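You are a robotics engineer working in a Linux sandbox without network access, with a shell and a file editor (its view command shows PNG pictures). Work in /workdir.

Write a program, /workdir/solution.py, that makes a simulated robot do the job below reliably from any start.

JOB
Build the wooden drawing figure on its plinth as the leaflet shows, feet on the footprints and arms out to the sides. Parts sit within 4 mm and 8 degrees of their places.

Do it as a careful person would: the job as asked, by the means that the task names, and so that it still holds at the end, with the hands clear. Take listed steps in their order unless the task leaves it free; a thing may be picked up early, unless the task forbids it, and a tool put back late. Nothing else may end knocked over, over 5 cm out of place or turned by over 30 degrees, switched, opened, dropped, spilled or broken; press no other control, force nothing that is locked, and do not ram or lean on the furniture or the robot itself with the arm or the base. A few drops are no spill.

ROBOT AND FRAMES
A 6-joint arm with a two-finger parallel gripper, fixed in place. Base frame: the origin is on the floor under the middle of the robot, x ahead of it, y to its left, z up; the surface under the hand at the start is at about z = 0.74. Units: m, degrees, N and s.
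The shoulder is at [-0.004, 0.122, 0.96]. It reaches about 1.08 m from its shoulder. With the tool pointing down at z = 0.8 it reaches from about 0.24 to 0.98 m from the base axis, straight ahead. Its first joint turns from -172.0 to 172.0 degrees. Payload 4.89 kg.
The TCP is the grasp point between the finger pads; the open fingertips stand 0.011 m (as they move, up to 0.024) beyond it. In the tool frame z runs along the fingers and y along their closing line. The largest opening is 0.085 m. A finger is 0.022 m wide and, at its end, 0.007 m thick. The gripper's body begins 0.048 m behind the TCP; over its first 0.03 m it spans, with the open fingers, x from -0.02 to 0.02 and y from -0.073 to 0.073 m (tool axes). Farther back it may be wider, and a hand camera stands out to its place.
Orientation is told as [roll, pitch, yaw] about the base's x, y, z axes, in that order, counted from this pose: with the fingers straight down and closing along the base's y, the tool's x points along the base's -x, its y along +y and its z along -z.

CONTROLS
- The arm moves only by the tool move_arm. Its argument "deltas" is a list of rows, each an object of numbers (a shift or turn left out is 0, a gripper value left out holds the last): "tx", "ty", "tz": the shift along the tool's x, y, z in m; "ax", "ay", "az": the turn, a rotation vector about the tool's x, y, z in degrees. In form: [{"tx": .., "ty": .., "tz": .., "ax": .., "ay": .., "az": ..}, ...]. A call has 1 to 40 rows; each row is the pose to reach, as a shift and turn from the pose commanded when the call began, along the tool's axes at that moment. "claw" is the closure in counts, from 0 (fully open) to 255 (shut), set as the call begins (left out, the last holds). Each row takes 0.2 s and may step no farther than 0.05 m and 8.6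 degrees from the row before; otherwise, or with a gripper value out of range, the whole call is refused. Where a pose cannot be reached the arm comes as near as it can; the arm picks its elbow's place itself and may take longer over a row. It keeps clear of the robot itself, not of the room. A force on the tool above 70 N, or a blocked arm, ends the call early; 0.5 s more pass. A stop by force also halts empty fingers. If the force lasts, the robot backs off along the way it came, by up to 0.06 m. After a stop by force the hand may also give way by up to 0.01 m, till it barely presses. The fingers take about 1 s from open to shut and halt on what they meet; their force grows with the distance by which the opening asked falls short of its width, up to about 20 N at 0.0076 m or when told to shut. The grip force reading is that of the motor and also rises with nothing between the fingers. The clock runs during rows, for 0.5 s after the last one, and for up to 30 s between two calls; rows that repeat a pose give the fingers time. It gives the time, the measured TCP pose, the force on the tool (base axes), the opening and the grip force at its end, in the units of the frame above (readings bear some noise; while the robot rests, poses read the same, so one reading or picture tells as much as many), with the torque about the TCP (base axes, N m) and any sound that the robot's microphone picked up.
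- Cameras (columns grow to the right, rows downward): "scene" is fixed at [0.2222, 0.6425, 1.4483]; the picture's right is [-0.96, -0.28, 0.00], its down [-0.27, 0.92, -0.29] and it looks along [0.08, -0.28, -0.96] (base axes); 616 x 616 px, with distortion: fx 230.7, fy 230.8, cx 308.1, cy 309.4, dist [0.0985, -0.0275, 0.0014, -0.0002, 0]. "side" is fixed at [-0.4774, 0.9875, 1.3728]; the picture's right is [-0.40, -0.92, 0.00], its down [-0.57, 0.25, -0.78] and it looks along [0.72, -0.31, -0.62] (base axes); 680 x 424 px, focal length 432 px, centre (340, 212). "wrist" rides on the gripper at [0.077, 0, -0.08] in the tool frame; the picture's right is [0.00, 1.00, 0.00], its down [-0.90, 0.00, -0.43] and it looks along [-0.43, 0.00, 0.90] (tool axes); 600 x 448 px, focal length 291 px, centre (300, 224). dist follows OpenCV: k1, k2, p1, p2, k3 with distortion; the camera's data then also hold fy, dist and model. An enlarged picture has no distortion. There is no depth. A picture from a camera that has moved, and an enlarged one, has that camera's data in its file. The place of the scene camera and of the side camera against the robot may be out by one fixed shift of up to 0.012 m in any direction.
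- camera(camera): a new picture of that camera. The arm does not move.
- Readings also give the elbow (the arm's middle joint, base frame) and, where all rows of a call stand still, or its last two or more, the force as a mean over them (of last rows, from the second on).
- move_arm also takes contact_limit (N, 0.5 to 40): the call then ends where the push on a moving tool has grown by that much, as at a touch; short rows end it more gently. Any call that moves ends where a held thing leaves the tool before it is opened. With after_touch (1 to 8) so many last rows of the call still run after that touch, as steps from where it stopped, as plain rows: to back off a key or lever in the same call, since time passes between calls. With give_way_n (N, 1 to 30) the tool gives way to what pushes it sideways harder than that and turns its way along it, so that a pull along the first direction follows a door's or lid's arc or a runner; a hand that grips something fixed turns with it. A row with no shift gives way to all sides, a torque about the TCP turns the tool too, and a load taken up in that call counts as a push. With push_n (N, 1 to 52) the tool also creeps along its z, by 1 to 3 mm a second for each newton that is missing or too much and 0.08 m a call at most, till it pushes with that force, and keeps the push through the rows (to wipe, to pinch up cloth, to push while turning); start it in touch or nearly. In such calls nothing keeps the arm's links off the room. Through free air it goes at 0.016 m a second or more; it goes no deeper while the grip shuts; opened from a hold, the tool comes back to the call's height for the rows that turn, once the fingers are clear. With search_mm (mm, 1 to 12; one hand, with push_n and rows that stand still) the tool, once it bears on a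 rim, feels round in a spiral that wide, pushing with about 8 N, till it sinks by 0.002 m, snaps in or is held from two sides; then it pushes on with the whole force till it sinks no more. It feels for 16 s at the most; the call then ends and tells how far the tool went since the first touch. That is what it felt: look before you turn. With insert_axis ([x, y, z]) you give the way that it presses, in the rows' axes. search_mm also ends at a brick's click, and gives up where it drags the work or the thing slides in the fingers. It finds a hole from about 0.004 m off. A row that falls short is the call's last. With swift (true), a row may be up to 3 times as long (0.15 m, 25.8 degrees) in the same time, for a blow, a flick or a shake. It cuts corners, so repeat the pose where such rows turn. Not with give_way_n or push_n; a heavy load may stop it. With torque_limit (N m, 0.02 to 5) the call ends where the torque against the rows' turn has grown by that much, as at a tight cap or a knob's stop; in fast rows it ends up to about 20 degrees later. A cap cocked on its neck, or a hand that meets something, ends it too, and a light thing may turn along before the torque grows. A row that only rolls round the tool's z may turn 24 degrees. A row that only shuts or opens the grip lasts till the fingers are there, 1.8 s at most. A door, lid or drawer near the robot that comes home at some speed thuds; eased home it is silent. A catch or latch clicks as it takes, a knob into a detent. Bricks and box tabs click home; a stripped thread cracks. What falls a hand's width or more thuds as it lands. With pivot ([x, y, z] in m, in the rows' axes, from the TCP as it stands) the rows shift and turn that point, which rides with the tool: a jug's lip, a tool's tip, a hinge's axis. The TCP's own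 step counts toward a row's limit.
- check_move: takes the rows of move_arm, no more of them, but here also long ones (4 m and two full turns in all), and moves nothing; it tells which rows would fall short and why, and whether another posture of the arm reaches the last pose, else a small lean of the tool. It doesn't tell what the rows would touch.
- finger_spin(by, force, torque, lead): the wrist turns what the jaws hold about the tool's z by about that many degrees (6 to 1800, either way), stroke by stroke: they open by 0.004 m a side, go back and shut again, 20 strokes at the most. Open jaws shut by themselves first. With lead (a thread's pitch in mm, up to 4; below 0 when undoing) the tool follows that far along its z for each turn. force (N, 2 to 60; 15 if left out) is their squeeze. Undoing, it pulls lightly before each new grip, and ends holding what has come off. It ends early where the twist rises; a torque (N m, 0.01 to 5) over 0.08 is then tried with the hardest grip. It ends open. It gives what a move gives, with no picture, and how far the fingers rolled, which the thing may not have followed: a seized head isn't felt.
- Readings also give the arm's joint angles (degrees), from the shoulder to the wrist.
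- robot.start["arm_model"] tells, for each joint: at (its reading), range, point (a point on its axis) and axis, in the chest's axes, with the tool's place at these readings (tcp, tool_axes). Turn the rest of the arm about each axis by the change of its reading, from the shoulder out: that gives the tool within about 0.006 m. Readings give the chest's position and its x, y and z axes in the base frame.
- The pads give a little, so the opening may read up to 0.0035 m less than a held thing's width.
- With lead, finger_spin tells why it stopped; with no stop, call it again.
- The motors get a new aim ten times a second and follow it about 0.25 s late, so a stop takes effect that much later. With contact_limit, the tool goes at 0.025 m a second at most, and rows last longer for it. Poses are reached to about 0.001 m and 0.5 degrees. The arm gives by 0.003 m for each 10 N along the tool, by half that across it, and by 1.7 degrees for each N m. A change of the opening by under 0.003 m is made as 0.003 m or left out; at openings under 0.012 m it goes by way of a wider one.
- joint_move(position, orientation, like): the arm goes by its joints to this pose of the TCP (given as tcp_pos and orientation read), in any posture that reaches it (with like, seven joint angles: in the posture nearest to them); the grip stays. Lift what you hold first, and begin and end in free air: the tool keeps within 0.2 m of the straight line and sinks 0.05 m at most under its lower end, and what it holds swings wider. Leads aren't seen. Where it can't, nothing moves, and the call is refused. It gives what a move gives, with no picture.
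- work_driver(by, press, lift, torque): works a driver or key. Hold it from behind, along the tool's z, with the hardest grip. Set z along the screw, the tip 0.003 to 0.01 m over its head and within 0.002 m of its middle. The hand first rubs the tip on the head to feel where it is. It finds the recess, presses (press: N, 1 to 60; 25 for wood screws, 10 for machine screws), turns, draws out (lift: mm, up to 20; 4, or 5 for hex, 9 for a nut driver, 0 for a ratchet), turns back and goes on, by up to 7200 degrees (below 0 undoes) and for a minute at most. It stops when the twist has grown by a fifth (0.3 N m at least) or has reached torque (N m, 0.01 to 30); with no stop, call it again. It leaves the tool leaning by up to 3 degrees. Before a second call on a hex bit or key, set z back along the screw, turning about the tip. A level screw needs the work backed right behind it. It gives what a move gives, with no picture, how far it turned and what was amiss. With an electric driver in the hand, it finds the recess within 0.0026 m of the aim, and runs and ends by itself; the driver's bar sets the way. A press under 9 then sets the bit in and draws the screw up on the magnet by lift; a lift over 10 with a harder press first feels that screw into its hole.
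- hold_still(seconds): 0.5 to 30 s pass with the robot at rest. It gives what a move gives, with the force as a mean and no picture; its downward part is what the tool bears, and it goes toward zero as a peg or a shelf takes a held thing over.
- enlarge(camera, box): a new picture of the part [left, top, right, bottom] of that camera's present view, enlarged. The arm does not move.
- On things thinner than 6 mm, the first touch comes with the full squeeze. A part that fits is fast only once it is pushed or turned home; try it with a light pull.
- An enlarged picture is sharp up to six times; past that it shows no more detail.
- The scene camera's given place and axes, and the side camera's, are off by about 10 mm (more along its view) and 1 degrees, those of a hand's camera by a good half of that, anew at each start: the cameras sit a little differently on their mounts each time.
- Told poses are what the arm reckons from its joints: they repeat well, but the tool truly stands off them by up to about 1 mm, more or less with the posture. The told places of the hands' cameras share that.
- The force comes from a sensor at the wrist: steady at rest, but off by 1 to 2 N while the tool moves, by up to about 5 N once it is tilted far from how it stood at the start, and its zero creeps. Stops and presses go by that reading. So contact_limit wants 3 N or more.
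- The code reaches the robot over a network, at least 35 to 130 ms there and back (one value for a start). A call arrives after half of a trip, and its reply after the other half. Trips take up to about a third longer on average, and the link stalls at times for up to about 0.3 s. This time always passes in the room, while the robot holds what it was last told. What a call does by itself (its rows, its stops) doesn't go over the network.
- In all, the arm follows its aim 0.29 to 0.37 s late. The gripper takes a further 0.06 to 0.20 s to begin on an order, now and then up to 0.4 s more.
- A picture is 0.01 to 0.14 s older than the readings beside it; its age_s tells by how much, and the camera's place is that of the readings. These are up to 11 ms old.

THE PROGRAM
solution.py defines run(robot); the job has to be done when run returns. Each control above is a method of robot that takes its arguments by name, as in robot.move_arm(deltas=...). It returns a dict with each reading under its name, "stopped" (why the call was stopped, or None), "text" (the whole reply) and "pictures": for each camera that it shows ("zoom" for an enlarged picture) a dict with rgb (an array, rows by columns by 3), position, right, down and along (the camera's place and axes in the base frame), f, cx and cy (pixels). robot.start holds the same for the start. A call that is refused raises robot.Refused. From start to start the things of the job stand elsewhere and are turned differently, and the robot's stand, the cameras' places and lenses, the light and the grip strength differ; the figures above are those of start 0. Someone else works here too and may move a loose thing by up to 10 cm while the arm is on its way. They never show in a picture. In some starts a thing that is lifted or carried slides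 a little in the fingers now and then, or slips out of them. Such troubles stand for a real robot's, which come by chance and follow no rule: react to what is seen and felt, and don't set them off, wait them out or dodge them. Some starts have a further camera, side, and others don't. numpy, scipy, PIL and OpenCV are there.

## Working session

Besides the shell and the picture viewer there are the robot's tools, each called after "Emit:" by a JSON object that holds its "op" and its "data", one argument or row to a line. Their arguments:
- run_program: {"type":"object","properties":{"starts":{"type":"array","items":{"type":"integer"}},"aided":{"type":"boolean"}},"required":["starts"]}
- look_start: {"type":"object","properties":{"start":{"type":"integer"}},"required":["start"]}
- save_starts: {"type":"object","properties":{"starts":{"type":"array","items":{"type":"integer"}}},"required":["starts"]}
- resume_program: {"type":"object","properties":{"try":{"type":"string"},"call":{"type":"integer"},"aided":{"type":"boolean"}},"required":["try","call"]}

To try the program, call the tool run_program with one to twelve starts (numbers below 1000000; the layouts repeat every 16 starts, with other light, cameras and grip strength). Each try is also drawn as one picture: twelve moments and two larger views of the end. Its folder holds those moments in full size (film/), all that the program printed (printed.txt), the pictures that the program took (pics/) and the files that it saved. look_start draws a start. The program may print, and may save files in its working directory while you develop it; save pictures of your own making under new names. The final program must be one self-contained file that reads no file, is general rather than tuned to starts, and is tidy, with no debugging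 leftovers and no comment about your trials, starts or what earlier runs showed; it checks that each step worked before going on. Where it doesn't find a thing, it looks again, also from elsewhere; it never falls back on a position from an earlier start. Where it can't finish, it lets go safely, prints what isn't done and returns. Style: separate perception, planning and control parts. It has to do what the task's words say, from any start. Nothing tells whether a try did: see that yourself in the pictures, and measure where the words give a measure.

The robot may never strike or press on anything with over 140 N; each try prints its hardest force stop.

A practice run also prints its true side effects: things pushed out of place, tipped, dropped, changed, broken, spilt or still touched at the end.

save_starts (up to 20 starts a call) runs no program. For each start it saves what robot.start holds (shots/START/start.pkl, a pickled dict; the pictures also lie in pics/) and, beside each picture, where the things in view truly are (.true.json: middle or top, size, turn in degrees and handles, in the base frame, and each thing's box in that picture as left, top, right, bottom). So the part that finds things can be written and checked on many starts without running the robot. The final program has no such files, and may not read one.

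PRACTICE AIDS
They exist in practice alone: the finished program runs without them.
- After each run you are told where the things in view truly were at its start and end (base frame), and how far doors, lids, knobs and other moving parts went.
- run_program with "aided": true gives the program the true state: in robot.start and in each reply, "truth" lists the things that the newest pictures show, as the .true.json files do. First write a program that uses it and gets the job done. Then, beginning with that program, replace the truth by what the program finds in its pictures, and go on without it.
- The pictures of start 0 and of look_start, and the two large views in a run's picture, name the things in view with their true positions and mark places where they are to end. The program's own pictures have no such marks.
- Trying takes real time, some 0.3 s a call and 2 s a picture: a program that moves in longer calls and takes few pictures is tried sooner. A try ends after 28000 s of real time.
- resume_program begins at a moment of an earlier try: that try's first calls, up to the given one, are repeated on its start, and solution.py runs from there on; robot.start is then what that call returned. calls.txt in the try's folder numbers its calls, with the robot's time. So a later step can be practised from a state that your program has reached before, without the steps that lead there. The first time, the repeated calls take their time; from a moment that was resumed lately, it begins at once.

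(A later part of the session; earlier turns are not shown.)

```bash
cd /workdir; ls; ls runs; cat runs/009_start7/printed.txt | cut -c1-220 | tail -120
```

```text
build.sh
cal0.py
exp1.py
exp2.py
exp3.py
exp_common.py
fit0.py
lib0.py
mount004.npy
pics
rect0.py
runs
shape0.py
shots
show.py
solution.py
src
start0
t1.py
t2.py
t3.py
v
002_start6
003_start6
004_start6
005_start7
006_start7
007_start7
008_start7
009_start7
dict_keys(['stopped', 'text', 'time', 'tcp_pos', 'orientation', 'contact_force', 'mean force', 'ft_torque', 'opening', 'grasp_force', 'joint angles', 'elbow', "joints allow a turn about the tool's z of", 'chest position'
===== 9 upper arm
  pre [ 0.73 -0.27  0.  ] 0.9145907473309609
  w 0.0157 38.8
  lift F [0.2, -0.29, -0.26]
  hand9 [ 0.37 -0.11 -0.51] [ 0.   -0.67  0.27] 0.66 0.0157
  hover9 [ 0.37  1.38 -0.39] [-0.15 -0.57 -1.36] 0.51 0.0157
  target [-0.27  0.32 -0.05] rv [-0.08 -0.4   1.  ] 0.36 79
  above [ 0.09  0.04 13.12] F [-0.01 -0.24  0.95] False []
  down [-0.04 -0.09  9.42] F [-0.01 -0.34  0.91] False []
  down [-0.07 -0.1   7.32] F [ 0.46 -0.39  1.26] False []
  down [ 0.18 -0.1   5.62] F [0.29 0.24 2.34] False []
  down [-0.14 -0.25  3.52] F [-0.18  0.65  2.28] False []
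  down [-0.09  0.1   2.02] F [0.01 0.55 2.01] False []
  open [-0.36 -0.13  0.8 ] F [-0.17  0.4   0.51] False ['heard: thud']
  placed [-0.94  0.34  0.12] rv [-0.05 -0.97  1.22] 0.12 in plinth [-36.41   8.06 253.58] rv [  -3.02   -0.25 -178.76]
  T wooden pelvis [ -0.86   7.94 197.5 ] -45.0 0
  T wooden chest [ -0.86   7.94 252.5 ] -45.0 0
===== 10 upper arm
  pre [ 0.86  0.09 -0.01] 0.9361702127659575
  w 0.0157 38.9
  lift F [-0.1, -0.93, -0.27]
  hand10 [-0.51 -0.42  0.36] [-0.03 -1.09  0.85] 0.47 0.0157
  hover10 [-0.11 -0.04  0.49] [-0.06 -0.05 -0.18] 0.58 0.0157
  target [ 2.22 -0.15 -0.58] rv [ 0.37 -1.46  0.19] 0.26 63
  above [-0.17  0.33 13.12] F [-0.19 -1.04  0.89] False []
  down [-0.2  -0.53  9.32] F [ 0.26 -0.49  0.06] False []
  down [-0.08 -0.53  7.12] F [ 0.35 -0.09 -0.1 ] False []
  down [-0.09 -0.54  5.32] F [ 0.25 -0.81 -0.7 ] False []
  down [-0.12 -0.4   2.92] F [-0.18 -0.74 -0.11] False []
  down [-0.27 -0.41  1.02] F [-0.08 -0.46 -0.01] False []
  down [-0.07 -0.48  0.12] F [-0.44 -0.53  0.14] False []
  down [-0.15 -0.27 -1.18] F [-0.13 -0.26  0.17] False []
  down [ 0.06 -0.49 -1.98] F [-0.2  -0.23  0.76] False []
  down [-0.28 -0.49 -2.44] F [-0.1  -0.28  1.63] False []
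  open [-0.28 -0.49 -2.44] F [-0.33 -0.28  0.54] False []
  placed [ 2.66 -0.42 -0.74] rv [ 0.53  1.94 -0.41] 0.28 in plinth [ 38.56   8.62 251.84] rv [ 0.7   1.45 -0.4 ]
  T wooden pelvis [ -0.86   7.94 197.5 ] -45.0 0
  T wooden chest [  2.68   8.64 253.5 ] -45.0 6
  T wooden upper arm [ 65.61   7.94 256.5 ] -46.0 12
===== 11 forearm
  pre [ 0.54 -0.24 -0.01] 0.8118279569892473
  w 0.0084 38.6
  lift F [0.48, 0.46, 0.07]
  hand11 [ 0.48  0.32 -0.65] [-0.09 -0.55 -0.26] 0.54 0.0084
  hover11 [-0.39  0.05  1.85] [-0.76 -0.55 -0.16] 0.37 0.0084
  target [-0.1  -0.38 -0.01] rv [ 0.1   0.05 -0.27] 0.17 19
  above [-0.41  0.02 13.07] F [ 0.06 -0.46  1.58] False []
  down [-0.15  0.04  9.38] F [-0.63 -0.2   1.21] False []
  down [-0.16 -0.02  7.38] F [-0.45  0.32  0.64] False []
  down [-0.09 -0.01  5.48] F [-0.18  0.23  0.61] False []
  down [-1.23 -0.21  3.54] F [0.11 0.49 0.46] False []
  down [-0.94  0.01  1.15] F [-0.26 -0.25 -0.1 ] False []
  down [-1.05 -0.13  0.24] F [-0.44 -0.19  0.37] False []
  down [-1.16 -0.12 -0.86] F [-0.24 -0.26  0.84] False []
  down [-1.06 -0.04 -1.76] F [ 0.14 -0.03  0.85] False []
  down [-0.81 -0.11 -2.85] F [0.19 0.11 1.16] False []
  open [-0.81 -0.11 -2.85] F [0.18 0.12 1.29] False ['heard: thud']
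  placed [ 0.45 -1.26  0.1 ] rv [ 1.31  2.38 -1.94] 0.17 in plinth [-86.31   6.42 271.33] rv [ 1.    4.25 -1.97]
  T wooden pelvis [ -0.86   7.94 197.5 ] -45.0 0
  T wooden chest [  2.68   8.64 253.5 ] -45.0 6
  T wooden upper arm [ 65.61   7.94 256.5 ] -46.0 12
===== 12 forearm
  pre [ 1.02 -0.15  0.  ] 0.6756756756756757
  w 0.0084 39.1
  lift F [0.2, -0.28, 0.42]
  hand12 [-0.54  0.31  0.29] [-0.1   0.02 -1.09] 0.27 0.0084
  hover12 [-0.32 -0.07 -0.42] [-0.51  0.51 -0.4 ] 0.42 0.0084
  target [ 2.43  0.24 -0.57] rv [-0.01  4.84 -0.66] 0.64 86
  above [ 0.16  0.11 12.38] F [0.36 0.03 2.09] False []
  down [ 0.3  -0.08  8.57] F [0.1  0.98 1.08] False []
  down [ 0.37 -0.11  6.57] F [0.56 0.46 0.96] False []
  down [ 0.49 -0.06  4.87] F [0.38 0.13 1.1 ] False []
  down [-0.23 -0.15  2.98] F [0.34 0.28 1.03] False []
  down [-0.2   0.59  0.76] F [ 0.4  -0.17  1.17] False []
  down [ 0.15  0.65 -0.41] F [ 0.48 -0.32  1.04] False []
  down [ 0.2   0.42 -1.51] F [ 0.49 -0.33  0.76] False []
  down [ 0.11  0.62 -2.63] F [ 0.42 -0.24  0.61] False []
  down [ 0.29  0.39 -3.61] F [ 0.35 -0.11  0.66] False []
  open [ 0.31  0.33 -3.71] F [ 0.35 -0.56  0.68] False []
  placed [-0.62 -0.19  0.09] rv [-0.43 -0.89  0.58] 0.14 in plinth [ 92.81   7.56 261.67] rv [0.37 5.4  0.6 ]
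  T wooden pelvis [ -0.86   7.94 197.5 ] -45.0 0
  T wooden chest [  2.68   8.64 253.5 ] -45.0 6
  T wooden upper arm [ 64.9    8.65 255.5 ] -46.0 13
  T wooden forearm [101.67   8.65 285.5 ] -49.0 19
wooden foot [-15.    -1.97  36.5 ] -42.0 0
wooden foot [14.7  -1.96 36.5 ] -43.0 0
wooden shin [-15.     7.93  77.5 ] 90.0 0
wooden shin [14.7   7.94 77.5 ] 65.0 0
wooden thigh [-15.71   8.64 141.5 ] 134.0 0
wooden thigh [ 14.7    7.94 141.5 ] 136.0 0
wooden pelvis [ -0.86   7.94 197.5 ] -45.0 0
wooden chest [  2.68   8.64 253.5 ] -45.0 6
wooden head [-126.73  121.06   19.5 ] -26.0 0
wooden upper arm [-375.62  -18.96    7.5 ] 129.0 109
wooden upper arm [ 64.9    8.65 255.5 ] -46.0 13
wooden forearm [-101.96 -124.3     5.5 ] -126.0 94
wooden forearm [101.67   8.65 285.5 ] -49.0 19
peg board [197.84   0.17  10.5 ] -36.0 0
```

```bash
cd /workdir; cat src/a_geometry.py src/b_shapes.py
```

```text
"""Builds the wooden drawing figure on its plinth, in the order of the leaflet."""
import itertools
from dataclasses import dataclass, field

import cv2
import numpy as np
from scipy import ndimage
from scipy.optimize import linear_sum_assignment
from scipy.spatial import ConvexHull, cKDTree
from scipy.spatial.transform import Rotation

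# ======================================================================================
# Geometry. Lengths are metres, poses are 4 x 4 matrices.
# ======================================================================================

MM = 0.001
DEG = np.pi / 180
X, Y, Z = np.eye(3)
TOOL_DOWN = np.diag([-1.0, 1.0, -1.0])


def unit(v):
    return np.asarray(v, float) / (np.linalg.norm(v) + 1e-12)


def turn(rotvec):
    return cv2.Rodrigues(np.asarray(rotvec, float))[0]


def turn_vector(rotation):
    return Rotation.from_matrix(rotation).as_rotvec()


def pose_of(position=(0, 0, 0), rotation=np.eye(3)):
    pose = np.eye(4)
    pose[:3, :3], pose[:3, 3] = rotation, position
    return pose


def inverse(pose):
    return pose_of(-pose[:3, :3].T @ pose[:3, 3], pose[:3, :3].T)


def apply(pose, points):
    return np.asarray(points) @ pose[:3, :3].T + pose[:3, 3]


def shifted(pose, offset):
    return pose_of(pose[:3, 3] + offset, pose[:3, :3])


def yaw_of(pose):
    return np.arctan2(pose[1, 0], pose[0, 0])


def wrap(angle):
    return (angle + np.pi) % (2 * np.pi) - np.pi


def heading(angle):
    return np.array([np.cos(angle), np.sin(angle), 0.0])


def angle_between(a, b):
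    return np.arccos(np.clip(unit(a) @ unit(b), -1, 1))


def swing(a, b):
    """The smallest rotation that takes direction a to direction b."""
    axis = np.cross(a, b)
    if np.linalg.norm(axis) < 1e-9:
        axis = np.cross(a, X if abs(a[0]) < 0.9 else Y)
    return turn(unit(axis) * angle_between(a, b))


def gap(a, b):
    """Distance and angle between two poses."""
    return np.linalg.norm(a[:3, 3] - b[:3, 3]), np.linalg.norm(turn_vector(a[:3, :3].T @ b[:3, :3]))


class Trouble(Exception):
    """A step that did not work."""


# ======================================================================================
# The kit. Each shape is a union of convex pieces, given in mm. Its origin is the middle
# of its underside at the socket, z is up, and +y points to the figure's back.
# ======================================================================================

PEG_LENGTH = 10.2 * MM
PEG_RADIUS = 3.0 * MM


def loft(sections, x=0.0, y=0.0, sides=40):
    """Points of stacked ellipses (z, half width[, half depth])."""
    a = np.arange(sides) * 2 * np.pi / sides
    return np.concatenate([np.c_[x + s[1] * np.cos(a), y + s[-1] * np.sin(a), np.full(sides, s[0])]
                           for s in sections])


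def ball(centre, radius, bottom, top, x=0.0):
    a = np.linspace(*np.arcsin(np.clip((np.array([bottom, top]) - centre) / radius, -1, 1)), 8)
    return loft(list(zip(centre + radius * np.sin(a), radius * np.cos(a))), x)


def peg(z, x=0.0, y=0.0):
    return loft([(z, 2.95), (z + 8.9, 2.95), (z + 10.25, 1.7)], x, y, 20)


def slab(width, length, corner, heights, x=0.0, y=0.0):
    a = np.linspace(0, np.pi / 2, 6)
    return np.array([(x + sx * (width / 2 - corner + corner * np.cos(t)),
                      y + sy * (length / 2 - corner + corner * np.sin(t)), z)
                     for sx in (-1, 1) for sy in (-1, 1) for t in a for z in heights])


class Shape:
    def __init__(self, name, pieces, symmetry=1, pegs=(), sockets=((0, 0, 0),)):
        self.name = name
        self.pieces = [np.asarray(piece, float) * MM for piece in pieces]
        self.points = np.concatenate(self.pieces)
        self.symmetry = symmetry  # equal looks per turn about z; 0 for a round part
        self.pegs = np.array(pegs, float).reshape(-1, 3) * MM
        self.sockets = np.array(sockets, float) * MM


FOOT = Shape("foot", [
    [(s * w, y, z) for w, y in ((6.0, 10.9), (8.3, 4.5), (10.3, -19.8), (6.0, -30.9))
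     for s in (-1, 1) for z in (0, 14.2)],
    ball(18.5, 7.4, 14, 23.6), peg(23.6)], pegs=[(0, 0, 23.6)])
SHIN = Shape("shin", [
    loft([(0, 6.5), (36.2, 9.0), (50.1, 7.7)]), ball(54.6, 8.4, 50, 60.1), peg(60.1)],
    symmetry=0, pegs=[(0, 0, 60.1)])
THIGH = Shape("thigh", [
    loft([(0, 8.0), (41.6, 12.0), (56.7, 10.2)]), ball(61.2, 10.35, 56.5, 68.2), peg(68.2)],
    symmetry=0, pegs=[(0, 0, 68.2)])
PELVIS = Shape("pelvis", [
    loft([(0, 26.1, 15.2), (11.9, 27.0, 16.2), (24, 24.2, 14.5), (31.2, 17.1, 10.4)]),
    ball(36.7, 11.35, 31, 44.3), peg(44.3)],
    symmetry=2, pegs=[(0, 0, 44.3)], sockets=[(-15, 0, 0), (15, 0, 0)])
CHEST = Shape("chest", [
    loft([(0, 14.8, 9.8), (13.7, 18.9, 12.9), (31.8, 23.6, 15.9), (46.2, 24.4, 16.6), (55.7, 19.9, 13.5)]),
    ball(62.3, 7.6, 55.5, 67.4), peg(67.4), slab(87.5, 16, 4.5, (31, 37.3)), peg(37.3, -36), peg(37.3, 36)],
    symmetry=2, pegs=[(0, 0, 67.4), (-36, 0, 37.3), (36, 0, 37.3)])
HEAD = Shape("head", [
    loft([(0, 5.8), (3.9, 9.4), (12, 12.8), (22, 14.65), (31.5, 13.3), (38.7, 8.4), (40, 3.0)])], symmetry=0)
UPPER_ARM = Shape("upper arm", [
    ball(8.6, 9.9, 0, 18.3), loft([(6, 5.8), (18, 8.0), (32, 7.8), (46, 6.0)])[:, ::-1] + (0, 0, 8.9),
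    ball(7.8, 8.5, 0, 16, 51), peg(16, 51)], pegs=[(51, 0, 16)])
FOREARM = Shape("forearm", [
    loft([(0, 6.7), (13, 7.9), (46.7, 5.2)]),
    loft([(46, 4.3, 2.4), (52.5, 7.7, 4.4), (60.4, 8.0, 4.55), (68.5, 5.0, 2.8), (70.3, 2.1, 1.3)])], symmetry=2)
PLINTH = Shape("plinth", [
    loft([(0, 60.0), (0.5, 61.3), (1.8, 61.8), (17.5, 61.8), (19.3, 61.1), (20, 59.3)], sides=72),
    slab(22.2, 47.3, 7.3, [20.7], -15, -3.4), slab(22.2, 47.3, 7.3, [20.7], 15, -3.4),
    peg(20.7, -15, 8.15), peg(20.7, 15, 8.15)], pegs=[(-15, 8.15, 20), (15, 8.15, 20)])
```

```bash
cd /workdir; cat src/c_vision.py src/e_kinematics.py
```

```text
# ======================================================================================
# Perception, part 1: pictures, and shapes fitted to their outlines
# ======================================================================================

CAMERA_ON_TOOL = pose_of((0.077, 0, -0.08), Rotation.from_matrix(
    np.array([[0, 1, 0], [-0.9033, 0, -0.429], [-0.429, 0, 0.9033]]).T).as_matrix())


class View:
    """A picture with its camera: seat is the camera's told pose, mount its true pose against that."""

    def __init__(self, picture, seat, mount=np.eye(4)):
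        self.rgb = np.asarray(picture["rgb"])
        self.seat, self.mount = seat, mount
        self.focal = picture["f"]
        self.centre = np.array([picture["cx"], picture["cy"]]) - 0.5
        self.size = np.array(self.rgb.shape[1::-1])

    @property
    def pose(self):
        return self.seat @ self.mount

    def local(self, points):
        pose = self.pose
        return (np.asarray(points) - pose[:3, 3]) @ pose[:3, :3]

    def project(self, points):
        local = self.local(points)
        return local[..., :2] / np.maximum(local[..., 2:], 0.01) * self.focal + self.centre

    def contains(self, pixels, margin=0):
        return np.all((pixels >= margin) & (pixels <= self.size - 1 - margin), axis=-1)

    def pixel_size(self, point):
        return max(self.local(point)[2], 0.02) / self.focal

    def rays(self, pixels):
        flat = (np.asarray(pixels, float) - self.centre) / self.focal
        return np.concatenate([flat, np.ones_like(flat[..., :1])], -1) @ self.pose[:3, :3].T

    def on_plane(self, pixels, z):
        origin, rays = self.pose[:3, 3], self.rays(pixels)
        return origin + rays * (z - origin[2]) / rays[..., 2:]


def woodness(rgb):
    logs = np.log(rgb + 6.0)
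    return np.clip((logs[..., 1] - logs[..., 2] - 0.08) / 0.25, 0, 1)


def lightness(rgb):
    return np.log(rgb + 6.0).mean(-1)


def darkness(rgb):
    return -lightness(rgb)


class Hull:
    """The outline of a convex piece in a picture."""

    def __init__(self, view, points):
        pixels = view.project(points)
        order = cv2.convexHull(pixels.astype(np.float32), returnPoints=False).ravel()
        self.points, self.corners = points[order], pixels[order]
        sides = np.roll(self.corners, -1, 0) - self.corners
        self.lengths = np.linalg.norm(sides, axis=1) + 1e-9
        self.normals = sides[:, ::-1] * (1, -1) / self.lengths[:, None]
        if np.sum(self.normals * (self.corners - self.corners.mean(0))) < 0:
            self.normals = -self.normals

    def distance(self, pixels):
        return (pixels @ self.normals.T - np.sum(self.corners * self.normals, 1)).max(1)

    def samples(self, spacing):
        ends = np.r_[0, np.cumsum(self.lengths)]
        along = np.arange(0.5 * spacing, ends[-1], spacing)
        side = np.searchsorted(ends, along) - 1
        share = ((along - ends[side]) / self.lengths[side])[:, None]
        return (1 - share) * self.points[side] + share * np.roll(self.points, -1, 0)[side], self.normals[side]


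def outline(view, pieces, screens=(), spacing=4.0):
    """Points and picture normals on the joint outline of convex pieces, where no screen lies on it."""
    hulls = [Hull(view, piece) for piece in pieces]
    covers = [Hull(view, screen) for screen in screens]
    points, normals = [], []
    for hull in hulls:
        spots, outward = hull.samples(spacing)
        pixels = view.project(spots)
        keep = view.contains(pixels, 4)
        for other in hulls:
            if other is not hull:
                keep &= (other.distance(pixels) > 0) & (other.distance(pixels + 3 * outward) > 2)
        for cover in covers:
            keep &= cover.distance(pixels) > 4
        points.append(spots[keep])
        normals.append(outward[keep])
    return np.concatenate(points), np.concatenate(normals)


def find_edges(view, pixels, normals, cue, reach, half=3):
    """How far along each normal the cue drops, to a fraction of a pixel, and whether it clearly does."""
    steps = np.arange(-reach - 2 * half, reach + 2 * half + 1.0)
    lines = (pixels[:, None] + normals[:, None] * steps[:, None]).astype(np.float32)
    across = (normals[:, None, ::-1] * (-1.5, 1.5)).astype(np.float32)
    colours = sum(cv2.remap(view.rgb, lines + k * across, None, cv2.INTER_LINEAR,
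                            borderMode=cv2.BORDER_REPLICATE).astype(float) for k in (-1, 0, 1)) / 3
    total = np.cumsum(np.pad(cue(colours), ((0, 0), (1, 0))), 1)
    at = np.arange(2 * half, len(steps) - 2 * half)
    drop = (total[:, at] - total[:, at - half] - total[:, at + half + 1] + total[:, at + 1]) / half
    best = (drop * (1 - 0.3 * (steps[at] / reach) ** 2)).argmax(1)
    rows = np.arange(len(pixels))
    window = colours[rows[:, None], at[best][:, None] + np.arange(-half - 1, half + 2)]
    outer = window[:, -2:].mean(1)
    contrast = window[:, :2].mean(1) - outer
    share = np.einsum("nkc,nc->nk", window[:, 2:-2] - outer[:, None], contrast)
    share = np.clip(share / (np.sum(contrast ** 2, 1)[:, None] + 1e-6), 0, 1)
    return steps[at[best]] + share.sum(1) - share.shape[1] / 2, drop[rows, best] > 0.35


def outline_groups(shape, pose):
    """(cue, pieces, screens) for each kind of edge that the shape shows."""
    pieces = [apply(pose, piece) for piece in shape.pieces]
    if shape is PLINTH:
        return [(darkness, pieces[:1], []), (lightness, pieces[1:3], pieces[3:]), (woodness, pieces[3:], [])]
    return [(woodness, pieces, [])]


def measure_outline(view, shape, pose, reach, screens):
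    """For outline points: place, how its motion shows across the edge, the edge's offset (m), and if seen."""
    scale = view.pixel_size(pose[:3, 3])
    found = []
    for cue, pieces, own in outline_groups(shape, pose):
        points, normals = outline(view, pieces, list(screens) + own, max(2.0, 0.6 * MM / scale))
        if len(points) == 0:
            continue
        offset, seen = find_edges(view, view.project(points), normals, cue, max(3, int(reach / scale)))
        local = view.local(points)
        slope = np.c_[normals, -np.sum(normals * local[:, :2], 1) / local[:, 2]] @ view.pose[:3, :3].T
        found.append((points, slope, offset * local[:, 2] / view.focal, seen))
    if not found:
        return np.zeros((0, 3)), np.zeros((0, 3)), np.zeros(0), np.zeros(0, bool)
    return [np.concatenate(column) for column in zip(*found)]


def motion_rows(points, slope, frame):
    """How a small shift and turn in the given frame moves outline points across their edges."""
    axes = frame[:3, :3]
    return np.c_[slope @ axes, np.cross(points - frame[:3, 3], slope) @ axes]


def moved_in(frame, state):
    return frame @ pose_of(state[:3], turn(state[3:6])) @ inverse(frame)


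def robust_step(rows, offsets, state, spread, floor):
    """A Gauss-Newton step that disregards stray edges, with the covariance after it."""
    prior = 1 / np.asarray(spread) ** 2
    step = np.zeros(len(state))
    normal = np.diag(prior)
    for _ in range(8 if len(offsets) else 0):
        rest = offsets - rows @ step
        noise = max(1.5 * np.median(np.abs(rest)), floor)
        weight = 1 / (1 + (rest / (2.5 * noise)) ** 2) ** 2 / (4 * noise) ** 2
        normal = rows.T @ (weight[:, None] * rows) + np.diag(prior)
        step = np.linalg.solve(normal, rows.T @ (weight * offsets) - prior * state)
    return step, np.linalg.inv(normal)


@dataclass
class Fit:
    pose: np.ndarray
    support: float  # the share of the outline that lies on edges
    count: int
    doubt: np.ndarray


def fit_shape(views, shape, pose, spread, frame=None, reach=4 * MM, screens=lambda view: ()):
    """Fits a shape to pictures. spread says how far it may shift and turn, along the frame's axes."""
    frame = pose_of(pose[:3, 3]) if frame is None else frame
    hidden = [screens(view) for view in views]
    floor = 0.4 * min(view.pixel_size(pose[:3, 3]) for view in views)
    state = np.zeros(6)
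    for share in (1, 1, 0.6, 0.35, 0.2, 0.1, 0.1):
        now = moved_in(frame, state) @ pose
        points, slope, offset, seen = (np.concatenate(column) for column in zip(*(
            measure_outline(view, shape, now, share * reach, hide) for view, hide in zip(views, hidden))))
        rows = motion_rows(points, slope, shifted(frame, frame[:3, :3] @ state[:3]))
        step, covariance = robust_step(rows[seen], offset[seen], state, spread, floor)
        state = state + step
    close = seen & (np.abs(offset - rows @ step) < max(0.35 * MM, 2.5 * floor))
    return Fit(moved_in(frame, state) @ pose, close.sum() / max(len(close), 1), int(close.sum()),
               np.sqrt(np.diag(covariance)))


def calibrate(views, plinth):
    """Finds the wrist camera's true seat and the plinth's pose from several views of the plinth."""
    spread = np.array([0.02, 0.02, 0.01, 1e-5, 1e-5, 0.3] + [0.006] * 3 + [0.012] * 3)
    frame = pose_of(plinth[:3, 3])
    state = np.zeros(12)
    for reach in (9, 9, 7, 5, 3, 2, 1, 1, 1):
        now = moved_in(frame, state[:6]) @ plinth
        rows, offsets, count = [], [], 0
        for view in views:
            view.mount = pose_of(state[6:9], turn(state[9:]))
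            points, slope, offset, seen = measure_outline(view, PLINTH, now, reach * MM, ())
            both = np.c_[motion_rows(points, slope, pose_of(now[:3, 3])), -motion_rows(points, slope, view.pose)]
            rows.append(both[seen])
            offsets.append(offset[seen])
            count += len(seen)
        offsets = np.concatenate(offsets)
        state = state + robust_step(np.concatenate(rows), offsets, state, spread, 0.1 * MM)[0]
    support = np.sum(np.abs(offsets) < 0.5 * MM) / max(count, 1)
    return pose_of(state[6:9], turn(state[9:])), moved_in(frame, state[:6]) @ plinth, support


# ======================================================================================
# Planning, part 1: what the arm reaches, and the room that it takes up
# ======================================================================================

class Kinematics:
    """The arm in its elbow-up posture, with lengths from the robot's own model."""

    def __init__(self, start):
        model = start["arm_model"]
        chest = pose_of(start["chest position"], np.array(start["chest axes"]).T)
        points = apply(chest, np.array(model["point"]))
        tcp = apply(chest, np.array(model["tcp"]))
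        tool_z = chest[:3, :3] @ model["tool_axes"][2]
        lateral = chest[:3, :3] @ model["axis"][1]
        self.base = points[0]
        self.offsets = (points[[1, 3, 5]] - self.base) @ lateral
        flat = points - np.outer((points - self.base) @ lateral, lateral)
        self.upper, self.fore = np.linalg.norm(flat[3] - flat[1]), np.linalg.norm(flat[4] - flat[3])
        self.hand = (tcp - points[5]) @ tool_z
        self.wrist = np.linalg.norm(tcp - self.hand * tool_z - points[5])
        self.limits = np.radians(np.array(model["range"])[[0, 1, 3, 4, 5, 6]])

    def solve(self, tool):
        """Joint angles and link ends for a tool pose, or None if it is out of reach."""
        z = tool[:3, 2]
        crossing = tool[:3, 3] - self.hand * z
        out = crossing - self.base
        radius = np.hypot(out[0], out[1])
        if radius < self.offsets[2] + 0.1:
            return None
        pan = np.arctan2(out[1], out[0]) - np.arcsin(self.offsets[2] / radius)
        radial, lateral = heading(pan), heading(pan + np.pi / 2)
        axis = unit(np.cross(z, lateral))
        wrist = crossing - self.wrist * axis
        r, h = (wrist - self.base) @ radial, wrist[2] - self.base[2]
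        bend = (r * r + h * h - self.upper ** 2 - self.fore ** 2) / (2 * self.upper * self.fore)
        if abs(bend) > 1 or r < 0.1:
            return None
        bend = np.arccos(bend)
        lift = np.arctan2(r, h) - np.arctan2(self.fore * np.sin(bend), self.upper + self.fore * np.cos(bend))
        joints = np.array([pan, lift, bend, lift + bend + np.arctan2(axis[2], axis @ radial),
                           np.arccos(z @ lateral), np.arctan2(tool[:3, 1] @ axis, -tool[:3, 0] @ axis)])
        margin = np.array([5, 5, 10, 8, 35, 6]) * DEG
        if np.any(joints < self.limits[:, 0] + margin) or np.any(joints > self.limits[:, 1] - margin):
            return None
        if joints[4] < 35 * DEG:
            return None
        elbow = self.base + self.upper * (np.sin(lift) * radial + np.cos(lift) * Z)
        inner = wrist + (self.offsets[1] - self.offsets[2]) * lateral
        links = [(self.base + self.offsets[0] * lateral, elbow + self.offsets[0] * lateral, 0.065),
                 (elbow + self.offsets[1] * lateral, inner, 0.055),
                 (inner - 0.025 * lateral, wrist + 0.01 * lateral, 0.048),
                 (wrist - 0.025 * axis, crossing, 0.048),
                 (crossing - 0.025 * z, tool[:3, 3] - 0.125 * z, 0.044)]
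        return joints, links
```

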